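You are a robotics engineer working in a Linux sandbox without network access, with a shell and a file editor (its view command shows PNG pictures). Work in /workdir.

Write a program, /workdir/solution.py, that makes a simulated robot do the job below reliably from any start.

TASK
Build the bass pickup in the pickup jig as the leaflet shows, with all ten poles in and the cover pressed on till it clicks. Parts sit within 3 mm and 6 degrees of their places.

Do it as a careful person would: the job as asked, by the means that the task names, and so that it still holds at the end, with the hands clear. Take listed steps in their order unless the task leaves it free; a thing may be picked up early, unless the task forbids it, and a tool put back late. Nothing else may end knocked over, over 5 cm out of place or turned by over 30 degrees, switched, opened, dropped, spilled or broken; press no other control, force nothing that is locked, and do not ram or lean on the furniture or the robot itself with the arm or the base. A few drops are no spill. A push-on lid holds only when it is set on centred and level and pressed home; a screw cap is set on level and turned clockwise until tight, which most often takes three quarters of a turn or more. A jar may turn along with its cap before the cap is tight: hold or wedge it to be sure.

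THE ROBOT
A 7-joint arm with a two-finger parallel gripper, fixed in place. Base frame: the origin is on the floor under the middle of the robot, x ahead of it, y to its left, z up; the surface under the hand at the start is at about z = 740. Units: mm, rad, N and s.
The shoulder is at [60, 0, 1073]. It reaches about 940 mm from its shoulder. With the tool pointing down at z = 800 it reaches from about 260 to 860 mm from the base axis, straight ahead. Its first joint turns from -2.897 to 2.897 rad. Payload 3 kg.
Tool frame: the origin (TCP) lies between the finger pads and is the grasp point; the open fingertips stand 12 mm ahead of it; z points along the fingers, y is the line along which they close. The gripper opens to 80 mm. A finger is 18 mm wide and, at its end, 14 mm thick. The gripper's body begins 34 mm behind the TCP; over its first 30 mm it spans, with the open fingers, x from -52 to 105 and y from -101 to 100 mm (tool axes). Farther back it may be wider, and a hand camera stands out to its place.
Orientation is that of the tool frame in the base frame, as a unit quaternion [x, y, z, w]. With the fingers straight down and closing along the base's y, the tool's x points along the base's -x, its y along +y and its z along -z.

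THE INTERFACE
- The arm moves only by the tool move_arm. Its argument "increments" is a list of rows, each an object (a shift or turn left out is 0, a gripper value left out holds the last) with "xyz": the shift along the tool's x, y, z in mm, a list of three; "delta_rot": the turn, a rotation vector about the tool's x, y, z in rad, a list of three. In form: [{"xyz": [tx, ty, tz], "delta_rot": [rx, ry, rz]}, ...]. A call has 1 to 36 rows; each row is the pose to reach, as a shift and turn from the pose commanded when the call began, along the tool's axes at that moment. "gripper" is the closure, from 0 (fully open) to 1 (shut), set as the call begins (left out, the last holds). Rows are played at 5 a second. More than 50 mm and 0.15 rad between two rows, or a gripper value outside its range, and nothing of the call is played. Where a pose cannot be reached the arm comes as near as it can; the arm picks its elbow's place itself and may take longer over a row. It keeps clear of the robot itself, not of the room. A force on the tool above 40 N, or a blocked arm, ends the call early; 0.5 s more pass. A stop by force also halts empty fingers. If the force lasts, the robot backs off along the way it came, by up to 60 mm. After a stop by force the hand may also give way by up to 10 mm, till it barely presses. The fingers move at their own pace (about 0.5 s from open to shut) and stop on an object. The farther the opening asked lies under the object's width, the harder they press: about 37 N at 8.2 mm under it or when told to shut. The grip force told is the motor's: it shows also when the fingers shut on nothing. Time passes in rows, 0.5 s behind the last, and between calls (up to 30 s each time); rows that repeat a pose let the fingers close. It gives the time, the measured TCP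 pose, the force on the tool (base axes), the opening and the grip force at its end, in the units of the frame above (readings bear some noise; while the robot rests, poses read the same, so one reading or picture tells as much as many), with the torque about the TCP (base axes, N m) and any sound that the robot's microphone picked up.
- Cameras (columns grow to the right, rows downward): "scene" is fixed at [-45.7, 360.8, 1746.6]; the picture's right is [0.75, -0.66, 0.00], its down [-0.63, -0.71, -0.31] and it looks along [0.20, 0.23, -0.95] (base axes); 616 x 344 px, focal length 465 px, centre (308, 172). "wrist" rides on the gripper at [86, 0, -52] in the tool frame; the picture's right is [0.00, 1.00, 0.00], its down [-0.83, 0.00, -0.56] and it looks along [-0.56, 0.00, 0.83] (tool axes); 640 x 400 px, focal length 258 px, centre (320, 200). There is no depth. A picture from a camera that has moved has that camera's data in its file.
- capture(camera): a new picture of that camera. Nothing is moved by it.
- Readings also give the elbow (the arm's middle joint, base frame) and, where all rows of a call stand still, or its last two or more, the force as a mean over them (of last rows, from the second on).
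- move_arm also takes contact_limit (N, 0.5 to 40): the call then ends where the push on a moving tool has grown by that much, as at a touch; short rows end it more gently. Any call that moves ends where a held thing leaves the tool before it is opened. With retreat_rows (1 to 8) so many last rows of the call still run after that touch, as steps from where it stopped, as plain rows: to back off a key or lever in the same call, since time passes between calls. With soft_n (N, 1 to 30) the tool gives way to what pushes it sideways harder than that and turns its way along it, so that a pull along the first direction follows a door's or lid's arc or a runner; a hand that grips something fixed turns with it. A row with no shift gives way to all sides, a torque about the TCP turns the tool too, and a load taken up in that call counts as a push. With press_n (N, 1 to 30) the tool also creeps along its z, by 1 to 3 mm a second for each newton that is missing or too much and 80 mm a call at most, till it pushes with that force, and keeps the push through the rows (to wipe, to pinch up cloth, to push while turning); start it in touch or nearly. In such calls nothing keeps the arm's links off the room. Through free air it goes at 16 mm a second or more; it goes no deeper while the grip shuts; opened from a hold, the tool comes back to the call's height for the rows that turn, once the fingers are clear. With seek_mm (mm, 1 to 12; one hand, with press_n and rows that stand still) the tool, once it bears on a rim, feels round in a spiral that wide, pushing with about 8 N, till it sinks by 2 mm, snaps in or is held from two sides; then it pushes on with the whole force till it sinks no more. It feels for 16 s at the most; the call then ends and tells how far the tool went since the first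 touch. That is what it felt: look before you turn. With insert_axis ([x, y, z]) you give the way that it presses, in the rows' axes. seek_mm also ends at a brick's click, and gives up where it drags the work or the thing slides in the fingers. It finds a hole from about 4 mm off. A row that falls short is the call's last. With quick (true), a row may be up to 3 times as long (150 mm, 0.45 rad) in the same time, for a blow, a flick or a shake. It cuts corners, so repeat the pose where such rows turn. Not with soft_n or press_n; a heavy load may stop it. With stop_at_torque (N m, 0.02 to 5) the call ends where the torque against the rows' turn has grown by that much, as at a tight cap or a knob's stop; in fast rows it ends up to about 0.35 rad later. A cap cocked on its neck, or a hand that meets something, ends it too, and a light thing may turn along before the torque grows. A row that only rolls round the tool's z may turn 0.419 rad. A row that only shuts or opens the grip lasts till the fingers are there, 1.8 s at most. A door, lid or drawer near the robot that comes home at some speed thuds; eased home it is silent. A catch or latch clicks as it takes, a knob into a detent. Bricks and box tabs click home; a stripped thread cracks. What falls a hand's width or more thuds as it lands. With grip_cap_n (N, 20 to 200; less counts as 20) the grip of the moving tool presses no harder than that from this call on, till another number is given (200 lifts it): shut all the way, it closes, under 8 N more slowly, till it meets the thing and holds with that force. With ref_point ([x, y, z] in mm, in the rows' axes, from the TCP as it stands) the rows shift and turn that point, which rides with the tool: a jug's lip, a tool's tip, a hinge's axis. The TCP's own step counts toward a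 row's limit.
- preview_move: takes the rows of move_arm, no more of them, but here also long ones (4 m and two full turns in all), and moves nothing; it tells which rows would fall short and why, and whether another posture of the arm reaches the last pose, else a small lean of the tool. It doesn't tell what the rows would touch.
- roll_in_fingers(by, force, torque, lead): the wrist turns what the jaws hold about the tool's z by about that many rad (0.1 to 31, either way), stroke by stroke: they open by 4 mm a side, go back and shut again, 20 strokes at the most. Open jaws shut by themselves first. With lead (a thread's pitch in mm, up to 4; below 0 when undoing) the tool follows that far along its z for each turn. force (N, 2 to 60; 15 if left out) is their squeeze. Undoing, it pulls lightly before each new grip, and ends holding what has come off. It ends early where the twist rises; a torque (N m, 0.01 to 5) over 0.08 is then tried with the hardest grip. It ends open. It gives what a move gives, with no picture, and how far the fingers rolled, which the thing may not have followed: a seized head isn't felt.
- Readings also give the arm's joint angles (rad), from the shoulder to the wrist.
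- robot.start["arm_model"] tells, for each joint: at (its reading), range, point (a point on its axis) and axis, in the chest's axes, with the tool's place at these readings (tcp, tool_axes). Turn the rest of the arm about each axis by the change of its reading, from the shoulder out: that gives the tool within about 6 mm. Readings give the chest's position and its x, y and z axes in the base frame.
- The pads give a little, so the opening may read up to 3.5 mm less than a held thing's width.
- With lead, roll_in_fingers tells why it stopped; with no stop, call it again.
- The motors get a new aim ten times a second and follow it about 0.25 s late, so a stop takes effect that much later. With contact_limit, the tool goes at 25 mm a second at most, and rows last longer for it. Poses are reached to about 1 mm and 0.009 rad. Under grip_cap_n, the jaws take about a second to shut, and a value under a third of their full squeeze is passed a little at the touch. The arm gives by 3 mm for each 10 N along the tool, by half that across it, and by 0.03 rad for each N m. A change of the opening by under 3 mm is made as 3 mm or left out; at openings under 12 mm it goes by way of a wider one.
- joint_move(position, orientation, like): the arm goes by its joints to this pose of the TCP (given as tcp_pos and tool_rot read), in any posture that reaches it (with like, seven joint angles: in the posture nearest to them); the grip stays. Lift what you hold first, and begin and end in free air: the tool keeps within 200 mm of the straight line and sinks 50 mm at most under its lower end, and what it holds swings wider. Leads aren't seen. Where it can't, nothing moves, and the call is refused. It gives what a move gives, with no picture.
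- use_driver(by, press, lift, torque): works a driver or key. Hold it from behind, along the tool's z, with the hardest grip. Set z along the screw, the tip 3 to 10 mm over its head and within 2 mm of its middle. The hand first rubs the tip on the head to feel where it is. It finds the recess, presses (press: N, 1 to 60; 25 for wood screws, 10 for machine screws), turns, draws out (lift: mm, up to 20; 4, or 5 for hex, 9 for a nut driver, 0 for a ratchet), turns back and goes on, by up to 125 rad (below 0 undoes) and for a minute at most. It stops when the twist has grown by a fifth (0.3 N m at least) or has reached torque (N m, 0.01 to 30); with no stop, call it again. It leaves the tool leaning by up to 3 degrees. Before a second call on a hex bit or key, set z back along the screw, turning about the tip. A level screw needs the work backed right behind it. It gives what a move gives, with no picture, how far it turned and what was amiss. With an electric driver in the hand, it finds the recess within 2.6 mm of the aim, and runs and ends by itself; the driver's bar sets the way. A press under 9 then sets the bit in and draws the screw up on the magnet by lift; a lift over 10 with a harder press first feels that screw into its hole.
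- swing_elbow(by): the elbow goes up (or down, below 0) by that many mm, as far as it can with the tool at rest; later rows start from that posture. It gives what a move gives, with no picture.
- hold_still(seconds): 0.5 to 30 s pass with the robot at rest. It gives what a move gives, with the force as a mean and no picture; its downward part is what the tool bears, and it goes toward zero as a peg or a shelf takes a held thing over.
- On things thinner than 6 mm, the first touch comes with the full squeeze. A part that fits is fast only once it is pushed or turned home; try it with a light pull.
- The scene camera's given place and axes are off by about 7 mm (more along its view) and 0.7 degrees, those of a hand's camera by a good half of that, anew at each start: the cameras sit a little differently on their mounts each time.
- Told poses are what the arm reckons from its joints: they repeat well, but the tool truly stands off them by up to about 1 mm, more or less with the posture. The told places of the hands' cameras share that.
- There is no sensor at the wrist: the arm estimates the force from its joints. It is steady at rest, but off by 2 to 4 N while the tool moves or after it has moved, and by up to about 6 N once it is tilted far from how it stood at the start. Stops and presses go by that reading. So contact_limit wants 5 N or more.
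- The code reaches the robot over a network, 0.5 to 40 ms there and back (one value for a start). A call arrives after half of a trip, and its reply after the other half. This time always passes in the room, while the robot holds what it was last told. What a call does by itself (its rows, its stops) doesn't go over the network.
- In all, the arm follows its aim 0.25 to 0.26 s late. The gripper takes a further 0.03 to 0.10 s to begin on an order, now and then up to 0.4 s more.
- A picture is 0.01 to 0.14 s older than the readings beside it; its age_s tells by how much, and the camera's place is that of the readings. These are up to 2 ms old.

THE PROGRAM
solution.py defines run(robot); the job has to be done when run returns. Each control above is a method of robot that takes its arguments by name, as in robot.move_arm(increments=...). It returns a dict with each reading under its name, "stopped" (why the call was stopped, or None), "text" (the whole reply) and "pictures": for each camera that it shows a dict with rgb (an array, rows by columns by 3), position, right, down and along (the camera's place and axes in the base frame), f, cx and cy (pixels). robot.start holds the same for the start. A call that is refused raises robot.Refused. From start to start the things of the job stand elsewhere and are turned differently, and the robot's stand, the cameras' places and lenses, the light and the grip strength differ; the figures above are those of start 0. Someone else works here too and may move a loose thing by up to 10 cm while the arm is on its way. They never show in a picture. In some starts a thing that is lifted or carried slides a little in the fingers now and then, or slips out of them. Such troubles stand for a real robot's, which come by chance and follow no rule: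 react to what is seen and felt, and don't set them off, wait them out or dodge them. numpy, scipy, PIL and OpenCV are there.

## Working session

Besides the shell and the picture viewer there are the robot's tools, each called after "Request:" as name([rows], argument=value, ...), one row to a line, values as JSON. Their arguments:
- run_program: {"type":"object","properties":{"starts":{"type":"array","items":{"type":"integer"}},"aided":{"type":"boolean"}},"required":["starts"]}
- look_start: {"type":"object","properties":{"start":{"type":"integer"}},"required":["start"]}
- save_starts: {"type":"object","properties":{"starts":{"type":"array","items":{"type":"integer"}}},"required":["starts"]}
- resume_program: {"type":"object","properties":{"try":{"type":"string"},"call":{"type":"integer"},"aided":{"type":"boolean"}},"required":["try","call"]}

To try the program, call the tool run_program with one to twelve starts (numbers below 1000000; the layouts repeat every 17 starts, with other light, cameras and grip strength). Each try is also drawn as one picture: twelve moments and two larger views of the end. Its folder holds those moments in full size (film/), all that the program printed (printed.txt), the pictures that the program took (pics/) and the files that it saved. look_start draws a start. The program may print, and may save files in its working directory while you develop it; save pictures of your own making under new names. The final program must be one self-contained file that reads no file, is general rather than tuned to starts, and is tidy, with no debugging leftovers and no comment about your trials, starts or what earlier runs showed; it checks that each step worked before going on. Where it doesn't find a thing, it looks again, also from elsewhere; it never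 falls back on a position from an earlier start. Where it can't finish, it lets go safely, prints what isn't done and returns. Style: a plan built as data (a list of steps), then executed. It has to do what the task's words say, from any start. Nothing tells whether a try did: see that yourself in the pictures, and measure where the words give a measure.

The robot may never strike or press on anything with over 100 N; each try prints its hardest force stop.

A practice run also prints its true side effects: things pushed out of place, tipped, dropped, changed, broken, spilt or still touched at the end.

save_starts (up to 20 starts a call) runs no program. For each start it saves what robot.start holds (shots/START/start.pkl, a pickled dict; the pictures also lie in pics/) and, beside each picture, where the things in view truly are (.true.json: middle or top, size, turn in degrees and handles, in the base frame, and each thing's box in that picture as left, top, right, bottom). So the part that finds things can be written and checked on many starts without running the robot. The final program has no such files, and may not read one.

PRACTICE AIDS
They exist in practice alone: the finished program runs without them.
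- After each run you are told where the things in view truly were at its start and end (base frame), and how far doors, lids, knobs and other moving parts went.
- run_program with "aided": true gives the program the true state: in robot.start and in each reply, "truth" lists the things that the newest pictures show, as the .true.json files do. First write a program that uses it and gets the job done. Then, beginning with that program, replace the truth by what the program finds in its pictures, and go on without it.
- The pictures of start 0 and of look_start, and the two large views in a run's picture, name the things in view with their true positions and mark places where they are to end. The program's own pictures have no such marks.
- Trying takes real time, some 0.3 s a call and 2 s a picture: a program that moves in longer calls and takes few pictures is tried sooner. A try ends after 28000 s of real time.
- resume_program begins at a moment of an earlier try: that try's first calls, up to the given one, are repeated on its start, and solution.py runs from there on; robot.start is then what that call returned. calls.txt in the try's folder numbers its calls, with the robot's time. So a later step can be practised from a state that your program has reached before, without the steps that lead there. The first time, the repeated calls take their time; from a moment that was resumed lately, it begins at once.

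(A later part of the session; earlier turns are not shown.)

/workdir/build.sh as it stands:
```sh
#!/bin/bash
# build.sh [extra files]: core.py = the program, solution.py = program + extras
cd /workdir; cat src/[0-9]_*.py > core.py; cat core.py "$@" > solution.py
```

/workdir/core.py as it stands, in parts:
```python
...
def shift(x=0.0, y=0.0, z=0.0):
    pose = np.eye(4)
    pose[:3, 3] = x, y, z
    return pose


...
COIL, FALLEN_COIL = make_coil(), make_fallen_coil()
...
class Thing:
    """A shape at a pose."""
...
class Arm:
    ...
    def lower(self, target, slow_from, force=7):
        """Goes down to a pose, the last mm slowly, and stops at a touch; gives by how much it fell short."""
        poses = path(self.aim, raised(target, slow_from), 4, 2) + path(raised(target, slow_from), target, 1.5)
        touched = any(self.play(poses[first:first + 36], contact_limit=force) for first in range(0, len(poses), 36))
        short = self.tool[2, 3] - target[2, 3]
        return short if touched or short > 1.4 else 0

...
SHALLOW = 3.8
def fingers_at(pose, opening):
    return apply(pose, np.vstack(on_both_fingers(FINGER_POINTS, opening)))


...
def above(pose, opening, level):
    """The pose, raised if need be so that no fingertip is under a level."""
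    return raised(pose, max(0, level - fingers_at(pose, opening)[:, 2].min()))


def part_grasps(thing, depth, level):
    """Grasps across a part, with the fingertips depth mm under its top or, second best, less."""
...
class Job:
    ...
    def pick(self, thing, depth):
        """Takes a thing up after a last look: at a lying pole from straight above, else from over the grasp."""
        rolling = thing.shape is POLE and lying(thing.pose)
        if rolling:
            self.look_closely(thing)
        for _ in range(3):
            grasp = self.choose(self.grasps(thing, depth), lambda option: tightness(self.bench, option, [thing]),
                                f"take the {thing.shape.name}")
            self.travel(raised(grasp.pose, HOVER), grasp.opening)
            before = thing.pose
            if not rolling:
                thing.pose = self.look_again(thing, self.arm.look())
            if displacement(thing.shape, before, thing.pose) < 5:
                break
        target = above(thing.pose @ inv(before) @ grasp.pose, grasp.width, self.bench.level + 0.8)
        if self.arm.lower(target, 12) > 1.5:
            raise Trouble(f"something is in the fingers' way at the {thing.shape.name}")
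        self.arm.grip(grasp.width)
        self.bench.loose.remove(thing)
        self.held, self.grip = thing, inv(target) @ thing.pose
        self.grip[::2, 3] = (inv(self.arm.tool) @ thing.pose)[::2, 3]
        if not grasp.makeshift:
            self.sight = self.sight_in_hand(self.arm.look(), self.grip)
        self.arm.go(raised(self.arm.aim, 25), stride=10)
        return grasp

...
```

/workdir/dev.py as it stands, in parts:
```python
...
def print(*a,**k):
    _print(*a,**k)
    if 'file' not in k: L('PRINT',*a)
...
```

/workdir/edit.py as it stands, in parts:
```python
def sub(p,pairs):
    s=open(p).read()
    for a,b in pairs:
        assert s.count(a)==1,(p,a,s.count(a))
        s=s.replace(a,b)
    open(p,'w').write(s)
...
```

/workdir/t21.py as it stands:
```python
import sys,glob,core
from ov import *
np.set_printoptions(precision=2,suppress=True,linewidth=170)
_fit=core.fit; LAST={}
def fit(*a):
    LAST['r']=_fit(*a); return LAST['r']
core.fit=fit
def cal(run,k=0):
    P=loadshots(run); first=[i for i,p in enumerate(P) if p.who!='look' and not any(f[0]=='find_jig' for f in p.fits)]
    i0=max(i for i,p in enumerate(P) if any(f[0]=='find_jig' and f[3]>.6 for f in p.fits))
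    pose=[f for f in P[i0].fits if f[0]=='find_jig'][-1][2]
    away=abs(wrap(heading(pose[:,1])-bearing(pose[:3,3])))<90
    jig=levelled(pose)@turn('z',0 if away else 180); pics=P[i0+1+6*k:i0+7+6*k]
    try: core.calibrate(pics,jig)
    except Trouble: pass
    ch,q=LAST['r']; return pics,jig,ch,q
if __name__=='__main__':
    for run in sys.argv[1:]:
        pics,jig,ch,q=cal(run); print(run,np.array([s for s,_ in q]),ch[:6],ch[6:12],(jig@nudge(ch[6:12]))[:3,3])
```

```bash
cd /workdir; cp solution.py final_045.py; ./build.sh dev.py; grep -h -A7 "STEP set coil 2" runs/044_start124/log.txt runs/042_start549/log.txt | cut -c1-190; grep -h -B1 -A4 "choose take the coil.*\[-1[45]" runs/*/log.txt | grep -E "choose|lower" | cut -c1-170; sed -n '/^class Bench/,/^# -----/p' core.py
```

```text
[ 174.8] STEP set coil 2 on its pins [ 1.5  0.5  0.1  2.  -0.1  0.5  0.1]
[ 174.8]   choose take the coil: cost 9.9 [-149.   780.6  761.5] yaw170 p8.0 r-17.8 open 36 makeshift True swing 0 strain 0.0
[ 180.8]    look_again pic37 share 0.94 d(tool) [-0.63  0.39  0.3 ] at [-150.7  784.4  739.9] tilt 0
[ 185.2]    <genexpr>: [-149.8  780.1  762.9] yaw170 p7.8 r-17.6 w35.7 F[ 1.2 -4.   1.3] stopped in row 18: the force on the tool changed by as much  []
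[ 185.2]    lower -> short 1.4 miss(tool) [-0.27 -0.13 -1.42] at [-149.8  780.1  762.9] yaw170 p7.8 r-17.6 Fz 1.3
[ 187.2]    grip: [-149.8  780.   763.1] yaw170 p8.1 r-18.1 w21.9 F[ 1.  -1.8  1.4]  []
[ 188.5]   choose put the coil down: cost 1.8 [-146.8  641.4  763.4] yaw197 p8.0 r-17.9 open 34 makeshift False swing 0 strain 0.0
[ 190.6]    glide: [-147.1  673.7  788.5] yaw191 p7.9 r-17.6 w0.0 F[ 0.4 -0.6 -1. ] stopped in row 6: the held thing left the tool; the commande []
--
[ 142.2] STEP set coil 2 on its pins [ 1.3  0.5  0.3  2.  -0.3  0.5  0.2]
[ 142.2]   choose take the coil: cost 10.2 [-147.8  780.3  761.4] yaw168 p16.0 r-17.3 open 36 makeshift True swing 0 strain 0.0
[ 148.6]    look_again pic25 share 0.97 d(tool) [-0.68  1.26 -0.04] at [-151.3  783.5  739.3] tilt 0
[ 153.9]    arrive: [-148.6  779.6  762.8] yaw169 p15.9 r-17.2 w35.7 F[2.4 0.  1.2]  []
[ 155.1]    arrive: [-148.4  779.5  762.7] yaw168 p15.9 r-17.2 w35.4 F[3.3 0.6 3.3]  []
[ 155.1]    lower -> short 0.0 miss(tool) [-0.08 -0.7  -1.18] at [-148.4  779.5  762.7] yaw168 p15.9 r-17.2 Fz 3.3
[ 157.2]    grip: [-149.1  778.9  761.6] yaw168 p15.9 r-17.1 w22.5 F[ 2.1 -0.6  3. ]  []
[ 158.6]   choose put the coil down: cost 1.8 [-165.4  723.   763.2] yaw195 p16.0 r-17.2 open 34 makeshift False swing 0 strain 0.0
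[  80.7]   choose take the coil: cost 0.0 [-143.8  659.9  756.8] yaw85 p0.0 r0.0 open 36 makeshift False swing 0 strain 0.0
[  88.2]    lower -> short -0.2 miss(tool) [0.3  0.13 0.21] at [-144.   659.5  756.3] yaw85 p-0.2 r-0.2 Fz 1.1
[ 112.1]   choose take the coil: cost 9.7 [-150.3  780.   760.3] yaw170 p8.0 r-17.8 open 36 makeshift True swing 0 strain 0.0
[ 122.1]    lower -> short 2.4 miss(tool) [-0.59 -0.99 -2.14] at [-150.5  779.9  762.7] yaw170 p7.9 r-17.9 Fz 3.8
[ 241.0]   choose take the coil: cost 10.0 [-150.5  780.2  760.3] yaw170 p8.0 r-17.8 open 36 makeshift True swing 0 strain 0.0
[ 258.5]    lower: [-150.   779.2  762.4] yaw170 p7.9 r-17.8 w34.9 F[0.2 0.3 0.9] stopped in row 16: the force on the tool changed by as much  []
[ 258.5]    lower -> short 1.9 miss(tool) [-0.21 -0.25 -1.94] at [-150.   779.2  762.4] yaw170 p7.9 r-17.8 Fz 0.9
[ 492.2]    lower -> short 3.0 miss(tool) [-0.8  -0.43 -2.83] at [-114.8  554.6  762.3] yaw198 p16.0 r-13.4 Fz 1.3
[ 495.0]   choose take the coil: cost 0.1 [-150.8  544.3  762.5] yaw201 p0.0 r-0.0 open 36 makeshift False swing 0 strain 0.0
[ 501.1]    lower -> short 0.2 miss(tool) [-0.1   0.09 -0.2 ] at [-153.   544.2  762.7] yaw198 p-0.1 r0.1 Fz 1.1
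[  89.4]   choose take the coil: cost 0.0 [-143.1  660.2  757.2] yaw85 p0.0 r0.0 open 36 makeshift False swing 0 strain 0.0
[  97.8]    lower -> short 0.0 miss(tool) [-0.4  -0.26  0.72] at [-142.9  660.7  756.5] yaw85 p0.1 r-0.1 Fz 1.7
[ 119.6]   choose take the coil: cost 9.9 [-149.6  780.1  761.1] yaw170 p8.0 r-17.8 open 36 makeshift True swing 0 strain 0.0
[ 130.9]    lower -> short 0.0 miss(tool) [-0.08 -0.45 -1.21] at [-150.   780.   762.4] yaw170 p7.9 r-17.7 Fz 5.0
[ 134.5]   choose put the coil down: cost 1.8 [-147.4  641.4  763. ] yaw197 p7.9 r-17.8 open 34 makeshift False swing 0 strain 0.0
[ 140.1]    lower -> short 0.0 miss(tool) [-0.04 -0.48  0.15] at [-147.6  641.9  761.5] yaw197 p7.8 r-18.0 Fz 2.6
[ 143.0]   choose take the coil: cost 0.0 [-150.1  644.6  763.4] yaw198 p0.0 r0.0 open 36 makeshift False swing 0 strain 0.0
[ 149.5]    lower -> short 0.0 miss(tool) [-0.27  0.25  0.41] at [-150.7  644.2  762.5] yaw197 p0.3 r0.2 Fz 3.9
[  92.2]   choose take the coil: cost 0.0 [-142.7  660.5  757.2] yaw85 p0.0 r0.0 open 36 makeshift False swing 0 strain 0.0
[  99.5]    lower -> short 0.0 miss(tool) [ 0.07 -0.52  0.41] at [-141.9  660.2  756.6] yaw85 p-0.0 r0.2 Fz 1.2
[ 102.7]   choose fit the coil: cost 0.2 [ 50.8 616.1 776. ] yaw180 p0.0 r-0.0 open 28 makeshift False swing 0 strain 0.0
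[ 179.8]   choose take the coil: cost 9.9 [-149.6  780.2  761.1] yaw170 p8.0 r-17.8 open 36 makeshift True swing 0 strain 0.0
[ 193.7]    lower -> short 0.0 miss(tool) [-0.28 -0.81 -1.67] at [-149.4  780.6  763. ] yaw170 p8.1 r-17.7 Fz 8.0
[ 199.2]   choose put the coil down: cost 1.8 [-147.2  641.   763. ] yaw197 p8.0 r-17.9 open 34 makeshift False swing 0 strain 0.0
[ 204.6]    lower -> short 0.0 miss(tool) [-0.13 -0.97 -0.49] at [-147.5  641.7  762.3] yaw197 p7.9 r-17.8 Fz 2.8
[ 207.4]   choose take the coil: cost 0.0 [-149.6  644.6  763.4] yaw198 p0.0 r0.0 open 36 makeshift False swing 0 strain 0.0
[ 213.8]    lower -> short 0.0 miss(tool) [0.02 0.56 0.44] at [-149.7  643.9  762.8] yaw197 p0.1 r0.1 Fz 2.4
[ 217.1]   choose fit the coil: cost 0.5 [ 49.9 591.1 781.9] yaw180 p0.0 r-7.0 open 28 makeshift False swing 0 strain 0.0
[ 105.0]   choose take the coil: cost 0.0 [-142.9  659.6  756.8] yaw84 p0.0 r0.0 open 36 makeshift False swing 0 strain 0.0
[ 113.2]    lower -> short 0.0 miss(tool) [-0.28  0.16  0.66] at [-143.1  659.7  756.1] yaw84 p0.1 r0.1 Fz -0.1
[ 142.2]   choose take the coil: cost 10.2 [-147.8  780.3  761.4] yaw168 p16.0 r-17.3 open 36 makeshift True swing 0 strain 0.0
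[ 155.1]    lower -> short 0.0 miss(tool) [-0.08 -0.7  -1.18] at [-148.4  779.5  762.7] yaw168 p15.9 r-17.2 Fz 3.3
[  94.1]   choose take the coil: cost 0.0 [-142.4  660.4  757.5] yaw85 p0.0 r0.0 open 36 makeshift False swing 0 strain 0.0
[ 101.6]    lower -> short 0.0 miss(tool) [-0.45  0.26 -0.39] at [-142.4  661.   758. ] yaw85 p-0.2 r-0.0 Fz 2.4
[ 174.8]   choose take the coil: cost 9.9 [-149.   780.6  761.5] yaw170 p8.0 r-17.8 open 36 makeshift True swing 0 strain 0.0
[ 185.2]    lower -> short 1.4 miss(tool) [-0.27 -0.13 -1.42] at [-149.8  780.1  762.9] yaw170 p7.8 r-17.6 Fz 1.3
[ 223.9]   choose take the coil: cost 0.6 [-154.3  726.8  763.7] yaw182 p0.0 r0.0 open 36 makeshift False swing 0 strain 0.0
[ 242.5]    lower -> short 0.0 miss(tool) [-0.16  0.32 -0.62] at [-154.3  726.4  764.3] yaw182 p-0.2 r-0.1 Fz 0.1
class Bench:
    """What is known of the work place: the jig, the parts in it, the loose parts and all else."""

    CLUTTER_HEIGHT, LEAFLET_HEIGHT, LEAFLET_LEAN = 36, 280, np.radians(28)
    PARTS = {BLOCK: 1, PLATE: 1, COIL: 2, FALLEN_COIL: 2, COVER: 1, POLE: 10}

    def __init__(self, jig):
        self.jig, self.level, self.back = Thing(JIG, jig), jig[2, 3], heading(jig[:, 1])
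        self.fixed = [self.jig] + [Thing(STOP, jig @ shift(45.2 * i, 20.7 * j)) for i, j in CORNERS]
        self.built, self.loose, self.rest, self.no_poles, self.maybe_poles = {}, [], [], [], []
        self.grid = self.wood = self.off_clutter = self.leaflet_foot = None

    @property
    def things(self):
        return self.fixed + self.rest + list(self.built.values()) + self.loose

    def every(self, shape):
        return [thing for thing in self.things if thing.shape.name == shape.name]

    def parts(self, shape):
        return [thing for thing in self.every(shape) if thing in self.loose]

    def missing(self, shape):
        return self.PARTS[shape] - len(self.every(shape))

    def survey(self, pictures, half_x, half_y):
        """Finds all that lies loose within a rectangle about the jig."""
        self.grid = Grid(self.jig.pose, half_x, half_y, 1)
        coarse = Grid(self.jig.pose, half_x, half_y, 2.5)
        self.wood = np.median(coarse.mosaic(pictures, 0), axis=(0, 1))
        self.loose = []
        for shape in (BLOCK, PLATE, COIL, FALLEN_COIL, COVER):
            self.find_parts(shape, pictures, coarse)
        for plate in self.parts(PLATE):
            if not self.rest and abs(plate.pose[2, 3] - self.level - RAIL.height) < 3:
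                foot = shift(*plate.pose[:2, 3], self.level) @ turn("z", heading(plate.pose[:, 0]))
                self.rest = [Thing(RAIL, foot @ shift(-36)), Thing(RAIL, foot @ shift(36)), Thing(TIE, foot)]
        self.find_poles(pictures)
        self.map_clutter(pictures)

    def find_parts(self, shape, pictures, grid):
        """Looks for the missing parts of a shape: level on the bench or the rest, then askew on other things."""
        level, askew = ((5, 5, 0, 0, 0, 5), [0]), ((5, 5, 3, 4, 3, 5), [0, -12, 12])
        heights = [(RAIL.height, level)] * (shape is PLATE) + [(0, level)] + [(z, askew) for z in (16, 7, 25, 34)]
        for z, (spread, slopes) in heights:
            if not self.missing(shape):
                return
            guesses = [guess @ nudge([x, 0, shape.height, roll, pitch, 0]) @ shift(z=-shape.height)
                       for _, guess in match(shape, pictures, grid, 3 * self.PARTS[shape], z)
                       for x, roll, pitch in product(HOLES[1:-1] if shape is COIL else [0], slopes, slopes)]
            found = [measure(shape.outlines, guess, pictures, spread, radii=(9, 6, 4, 3, 3)) for guess in guesses]
            for pose, share in sorted(found, key=by_share, reverse=True):
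                middle = apply(pose, [0, 0, shape.height / 2])
                taken = any(thing.distance(middle) < 0 for thing in [self.jig] + self.every(shape))
                sure = share > 0.75 if shape is FALLEN_COIL else share > 0.65 and self.has_colour(shape, pose, pictures)
                if sure and self.missing(shape) and not taken:
                    self.loose.append(Thing(shape, levelled(pose) if tilt(pose) < 3 else pose))

    def has_colour(self, shape, pose, pictures):
        """Whether the top that is seen at a pose has the shape's colour rather than another part's."""
        seen = np.median(Grid(pose, 26, 9, 2).mosaic(pictures, shape.height), axis=(0, 1)) - self.wood

        def difference(other):
            colour = tones(170 * np.array(other.paint[0][1])) - tones([170] * 3)
            return np.linalg.norm((seen - colour) * [1, 0.6, 0.6])

        return shape is BLOCK or shape is min((PLATE, COIL, COVER), key=difference)

    def find_poles(self, pictures):
        """Looks for the missing poles on the bench and on top of the jig, the block and the coils.

        Only clear finds on the bench count at once; the others want a closer look.
        """
        bases = [thing for thing in self.things if thing.shape in (JIG, BLOCK, COIL)]
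        screws = [self.jig.pose @ shift(74 * i, 39 * j) for i, j in CORNERS]
        glossy = self.parts(PLATE) + self.parts(COVER)
        spots, self.maybe_poles = [], []
        for base in [None] + bases:
            grid = Grid(levelled(base.pose), 100, 65, 1) if base else self.grid
            z = base.shape.height if base else 0
            for score, pose in spot_poles(pictures, grid, z, self.wood, self.things, glossy):
                under = [thing for thing in bases if thing.distance(np.r_[pose[:2, 3], thing.pose[2, 3] + 1]) < 0.5]
                known = screws + [thing.pose for thing in self.things if thing.shape is POLE and not lying(pose)]
                if max(under, key=lambda thing: thing.body[:, 2].max(), default=None) is base:
                    if min(gap(pose, other) for other in known) > 5:
                        spots.append((score - 0.05 * sum(gap(pose, other) < 10 for other in self.no_poles), pose, base))
        for score, pose, base in sorted(spots, key=lambda spot: -spot[0]):
            if score > 0.45 and not base and all(gap(pose, other) > 10 for other in self.no_poles):
                if self.lacks_pole(pose):
                    self.loose.append(Thing(POLE, pose))
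            elif score > 0.18:
                self.maybe_poles.append(Thing(POLE, pose))

    def lacks_pole(self, pose):
        """Whether a pole is still missing that could be at a pose."""
        return self.missing(POLE) > 0 and all(gap(pose, pole.pose) > 8.5 for pole in self.parts(POLE))

    def map_clutter(self, pictures):
        """Maps what is neither bare bench nor a known thing, and the foot of the leaning leaflets."""
        bodies = [thing.body for thing in self.things]
        layer = self.grid.mosaic(pictures, 0)
        paper = ((greyness(layer, self.wood) > 0.3) & (layer[..., 0] > self.wood[0] - 0.5)).astype(np.uint8)
        paper = cv2.morphologyEx(paper, cv2.MORPH_OPEN, np.ones((9, 61), np.uint8))
        paper[self.grid.footprint(bodies, 15) > 0] = 0
        paper[self.grid.ys < 100] = 0
        foot = np.where(paper.any(axis=0), self.grid.ys[paper.argmax(axis=0)], 1000)
        self.leaflet_foot = cv2.erode(foot[None], np.ones((1, 61), np.uint8))[0]
        layer = self.grid.mosaic(pictures, 8, bodies)
        odd = np.linalg.norm(cv2.GaussianBlur(layer - self.wood, (0, 0), 1.2) * [0.25, 1, 1], axis=2) > 0.3
        odd &= (self.grid.footprint(bodies, 4) == 0) & (self.grid.ys[:, None] < self.leaflet_foot - 8)
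        odd = cv2.dilate(cv2.morphologyEx(odd.astype(np.uint8), cv2.MORPH_OPEN, disc(1)), disc(3))
        self.off_clutter = cv2.distanceTransform(1 - odd, cv2.DIST_L2, 5)

    def clearance(self, points, without=()):
        """How near the points come to anything but the bench top itself."""
        middle = points.mean(axis=0)
        reach = np.linalg.norm(points - middle, axis=1).max() + 30
        distances = [thing.distance(points) for thing in self.things if thing not in without
                     and np.linalg.norm(thing.pose[:3, 3] - middle) < reach + sum(thing.shape.half)]
        if self.grid is not None:
            cells, height = self.grid.cells(points), points[:, 2] - self.level
            column, row = np.clip(cells.round().astype(int), 0, np.array(self.off_clutter.shape[::-1]) - 1).T
            behind = cells[:, 1] + self.grid.ys[0] - self.leaflet_foot[column]
            off_leaflet = height * np.sin(self.LEAFLET_LEAN) - behind * np.cos(self.LEAFLET_LEAN)
            distances.append(np.maximum(off_leaflet, height - self.LEAFLET_HEIGHT))
            distances.append(np.hypot(self.off_clutter[row, column], np.maximum(height - self.CLUTTER_HEIGHT, 0)))
        return np.min(distances, initial=30.0)


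# ---------------------------------------------------------------------------- moving
```

Request:
run_program(starts=[141])

```text
start 141: the program ran to its end; ended at 489 s after 319 calls; force stops 0; side effects: none; picture: runs/046_start141/film.png
truly, at the start (base frame, mm): green baseplate middle [-20.0, 737.0, 758.0], turned 2.0 degrees; wound bass coil middle [-150.0, 784.0, 747.0], turned 171.0 degrees; wound bass coil middle [-143.0, 660.0, 747.0], turned -95.0 degrees; pole piece middle [299.0, 543.0, 750.0], turned -159.0 degrees; pole piece middle [71.0, 546.0, 750.0], turned 26.0 degrees; pole piece middle [260.0, 756.0, 750.0], turned -153.0 degrees; pole piece middle [338.0, 532.0, 750.0], turned 90.0 degrees; pole piece middle [203.0, 787.0, 750.0], turned -170.0 degrees; pole piece middle [151.0, 555.0, 750.0], turned -169.0 degrees; pole piece middle [61.0, 668.0, 750.0], turned 67.0 degrees; black bass cover middle [110.0, 754.0, 749.0], turned -1.0 degrees; drilled pole block middle [237.0, 669.0, 749.0], turned -10.0 degrees; control pot middle [392.0, 626.0, 757.0], turned -35.0 degrees; baseplate rest middle [-20.0, 737.0, 747.0], turned 2.0 degrees; control pot middle [457.0, 560.0, 757.0], turned 20.0 degrees
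truly, at the end (base frame, mm): green baseplate middle [50.0, 605.0, 760.0], turned 0.0 degrees; wound bass coil middle [-150.0, 784.0, 747.0], turned 171.0 degrees; wound bass coil middle [50.0, 616.0, 766.0], turned 0.0 degrees; pole piece middle [299.0, 543.0, 750.0], turned -159.0 degrees; pole piece middle [338.0, 532.0, 750.0], turned 90.0 degrees; pole piece middle [203.0, 787.0, 750.0], turned -170.0 degrees; black bass cover middle [110.0, 754.0, 749.0], turned -1.0 degrees; baseplate rest middle [-20.0, 737.0, 747.0], turned 2.0 degrees; bass pickup leaflet middle [66.0, 921.0, 873.0], turned 0.0 degrees; drilled pole block middle [237.0, 669.0, 749.0], turned -10.0 degrees
set coil 2 on its pins: something is in the fingers' way at the coil
set coil 2 on its pins: something is in the fingers' way at the coil
set coil 2 on its pins: something is in the fingers' way at the coil
set coil 2 on its pins: something is in the fingers' way at the coil
set coil 2 on its pins: something is in the fingers' way at the coil
set coil 2 on its pins: something is in the fingers' way at the coil
set coil 2 on its pins: something is in the fingers' way at the coil
set coil 2 on its pins: something is in the fingers' way at the coil
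Not done: set coil 2 on its pins; put in pole 1; put in pole 2; put in pole 3; put in pole 4; put in pole 5; put in pole 6; put in pole 7; put in pole 8; put in pole 9; put in pole 10; check the poles; set the cover on; press the cover till it clicks; check the cover and clear the hand
```

View /workdir/runs/045_start141/film.png

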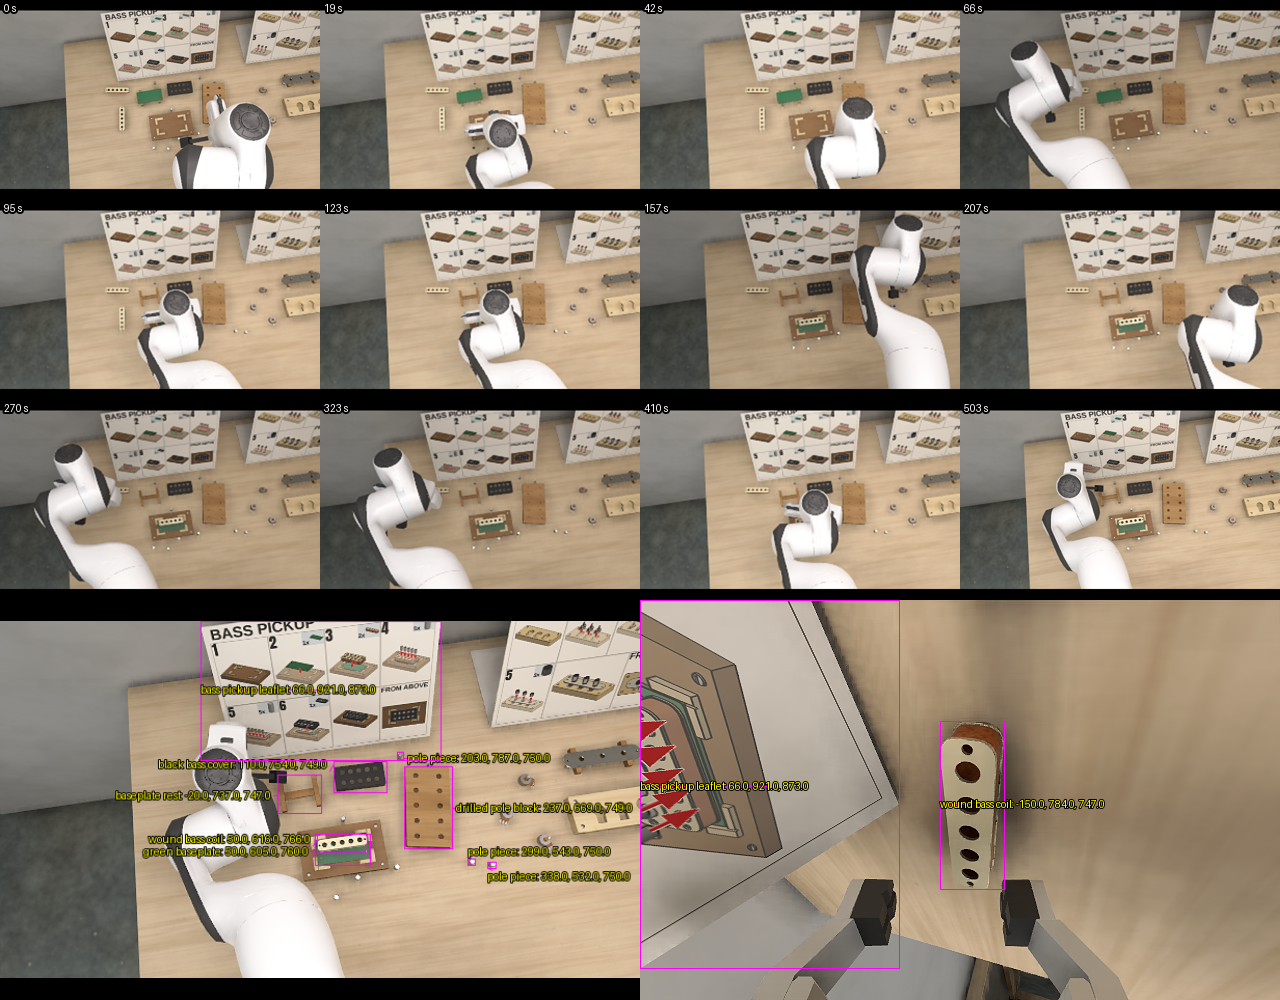

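```bash
cd /workdir; grep -E "jig \[|choose take the coil|lower ->|look_again|genexpr" runs/046_start141/log.txt | tail -34 | cut -c1-175; python3 t21.py 046_start141 044_start124 042_start549; grep -h "  jig" runs/046_start141/log.txt runs/044_start124/log.txt runs/042_start549/log.txt
```

```text
[  29.0]   jig [ 50.15 605.79 739.85] 90.13481292641363
[  54.7] STEP lay the baseplate in the jig [ 1.8  1.   0.2  0.9 -0.1  1.4  0.4]
[  68.0]    look_again pic15 share 0.94 d(tool) [0.16 0.03 0.58] at [-19.8 737.7 753.3] tilt 0
[  72.1]    lower -> short 0.0 miss(tool) [ 0.23 -0.23  0.08] at [-19.6 737.9 763.7] yaw182 p-0.1 r0.0 Fz -0.7
[  81.3]    <genexpr>: [ 50.  605.9 768.6] yaw180 p0.2 r-0.1 w48.5 F[-0.3 -0.2  0.9] stopped in row 12: the force on the tool changed by as much  []
[  81.3]    lower -> short 1.8 miss(tool) [-0.42 -0.11 -1.82] at [ 50.  605.9 768.6] yaw180 p0.2 r-0.1 Fz 0.9
[  91.4]   choose take the coil: cost 0.0 [-143.1  661.1  757.2] yaw85 p0.0 r0.0 open 36 makeshift False swing 0 strain 0.0
[  94.5]    look_again pic20 share 0.99 d(tool) [-0.22 -0.11  0.22] at [-143.   661.3  739.6] tilt 0
[  98.7]    lower -> short 0.0 miss(tool) [-0.18 -0.25 -0.67] at [-142.7  661.5  757.6] yaw85 p0.0 r-0.2 Fz 1.5
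[ 109.2]    lower -> short 1.5 miss(tool) [ 0.43 -0.24 -1.48] at [ 50.3 616.9 776.3] yaw180 p-0.0 r0.0 Fz 3.3
[ 119.1]   choose take the coil: cost 9.9 [-149.7  780.9  761.1] yaw170 p8.0 r-17.8 open 36 makeshift True swing 0 strain 0.0
[ 124.6]    look_again pic25 share 0.98 d(tool) [-0.15 -0.45  0.06] at [-150.8  785.4  740. ] tilt 0
[ 128.7]    lower -> short 2.4 miss(tool) [-0.53 -1.59 -1.93] at [-149.8  782.3  763.6] yaw170 p7.9 r-18.0 Fz 2.8
[ 160.2]   choose take the coil: cost 9.9 [-149.7  780.8  761.1] yaw170 p8.0 r-17.8 open 36 makeshift True swing 0 strain 0.0
[ 175.0]    look_again pic36 share 0.96 d(tool) [ 0.02 -0.29  0.03] at [-150.6  785.   739.9] tilt 0
[ 179.2]    lower -> short 2.3 miss(tool) [-0.55 -0.82 -2.12] at [-149.8  781.2  763.5] yaw170 p7.8 r-18.0 Fz 2.3
[ 210.6]   choose take the coil: cost 10.6 [-139.9  779.6  761.1] yaw170 p8.0 r-17.8 open 36 makeshift True swing 0 strain 0.0
[ 225.4]    look_again pic47 share 1.00 d(tool) [ 0.05 -0.04  0.13] at [-150.8  785.2  739.7] tilt 0
[ 229.5]    lower -> short 2.3 miss(tool) [-0.28 -0.72 -2.15] at [-139.8  779.7  763.4] yaw170 p8.2 r-17.8 Fz 3.0
[ 261.5]   choose take the coil: cost 10.0 [-149.7  780.8  761.1] yaw170 p8.0 r-17.8 open 36 makeshift True swing 0 strain 0.0
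[ 275.8]    look_again pic58 share 0.95 d(tool) [ 0.11 -0.55 -0.19] at [-150.5  785.2  740.2] tilt 0
[ 280.0]    lower -> short 1.9 miss(tool) [-0.54 -1.07 -1.54] at [-149.7  781.8  763.3] yaw170 p8.1 r-18.1 Fz 2.5
[ 312.3]   choose take the coil: cost 10.3 [-151.5  781.3  760.1] yaw171 p0.0 r-18.0 open 36 makeshift True swing 0 strain 0.0
[ 328.5]    look_again pic69 share 0.99 d(tool) [ 0.69  0.03 -0.03] at [-150.3  784.9  739.9] tilt 0
[ 332.6]    lower -> short 1.9 miss(tool) [-0.52 -0.94 -1.7 ] at [-151.3  781.6  762. ] yaw171 p0.2 r-17.8 Fz 2.9
[ 364.9]   choose take the coil: cost 10.1 [-149.8  780.7  761.1] yaw170 p8.0 r-17.8 open 36 makeshift True swing 0 strain 0.0
[ 381.2]    look_again pic80 share 0.97 d(tool) [ 0.38 -0.2  -0.25] at [-150.4  784.8  740.1] tilt 0
[ 385.3]    lower -> short 1.7 miss(tool) [ 0.24 -0.57 -1.7 ] at [-148.9  780.7  763.1] yaw170 p7.9 r-17.6 Fz 1.9
[ 416.9]   choose take the coil: cost 10.6 [-148.3  780.4  761.8] yaw169 p16.0 r-17.3 open 36 makeshift True swing 0 strain 0.0
[ 432.5]    look_again pic91 share 0.96 d(tool) [-0.01 -0.41  0.46] at [-151.   785.2  739.6] tilt 0
[ 436.6]    lower -> short 2.2 miss(tool) [-0.58 -0.68 -2.06] at [-148.3  781.   764. ] yaw169 p16.0 r-17.2 Fz 2.8
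[ 467.9]   choose take the coil: cost 10.5 [-148.3  780.4  761.8] yaw169 p16.0 r-17.3 open 36 makeshift True swing 0 strain 0.0
[ 481.6]    look_again pic102 share 0.97 d(tool) [-0.19 -0.4   0.3 ] at [-151.1  785.2  739.8] tilt 0
[ 485.7]    lower -> short 2.0 miss(tool) [-0.41 -0.53 -1.95] at [-148.3  780.8  763.8] yaw169 p15.8 r-17.3 Fz 3.1
046_start141 [0.99 1.   1.   1.   1.   1.  ] [-0.28  4.8   1.17  0.22  0.05 -0.21] [-3.71  0.5  -2.99  0.    0.    0.25] [ 50.15 605.79 739.85]
044_start124 [0.95 1.   0.99 0.96 0.92 0.99] [-3.51 -2.26  8.13  0.19  0.1  -0.29] [ 2.58 -1.36 -9.53  0.    0.    0.43] [ 50.35 604.98 740.23]
042_start549 [0.92 0.95 0.97 0.92 0.9  0.97] [ 3.91 -1.37 -5.47 -0.    0.04  0.5 ] [ 2.13 -1.95  4.48  0.    0.   -0.37] [ 49.75 604.37 739.52]
[   6.0]   jig [ 53.86 605.28 742.84] 89.88907963981
[  29.0]   jig [ 50.15 605.79 739.85] 90.13481292641363
[   5.5]   jig [ 47.79 606.37 749.76] 89.54982592767506
[  28.5]   jig [ 50.35 604.98 740.23] 89.9818456176678
[  20.3]   jig [ 47.62 606.32 735.04] 89.99853495990548
[  43.5]   jig [ 49.75 604.37 739.5 ] 89.62643043976645
```

```bash
cd /workdir; python3 - <<'E'
from edit import sub
sub('src/7_job.py',[
('''        if self.arm.lower(target, 12) > 1.5:
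''','''        target = above(target, grasp.opening, self.bench.level)
        if self.arm.lower(target, 12) > 1.5 + min(self.setbacks, 3) / 2:
'''),
])
E
./build.sh dev.py; python3 - <<'E'
from core import *
c=Thing(COIL,shift(0,0,740))
for o in part_grasps(c,SHALLOW,740):
    r=np.degrees(np.arcsin(o.pose[2,1])); p=np.degrees(np.arcsin(o.pose[2,0]))
    if abs(o.pose[0,3])<4 and abs(p+8)<1 and r<0 and o.opening==36 and o.pose[0,0]>0: print(round(r),'lowest tip, closed',fingers_at(o.pose,22)[:,2].min().round(1),'open',fingers_at(o.pose,36)[:,2].min().round(1))
E
```

```text
-3 lowest tip, closed 743.9 open 743.5
-3 lowest tip, closed 748.1 open 747.7
-7 lowest tip, closed 741.4 open 740.6
-7 lowest tip, closed 745.6 open 744.8
-12 lowest tip, closed 740.8 open 739.4
-12 lowest tip, closed 742.5 open 741.1
-18 lowest tip, closed 740.8 open 738.7
-18 lowest tip, closed 740.8 open 738.7
```

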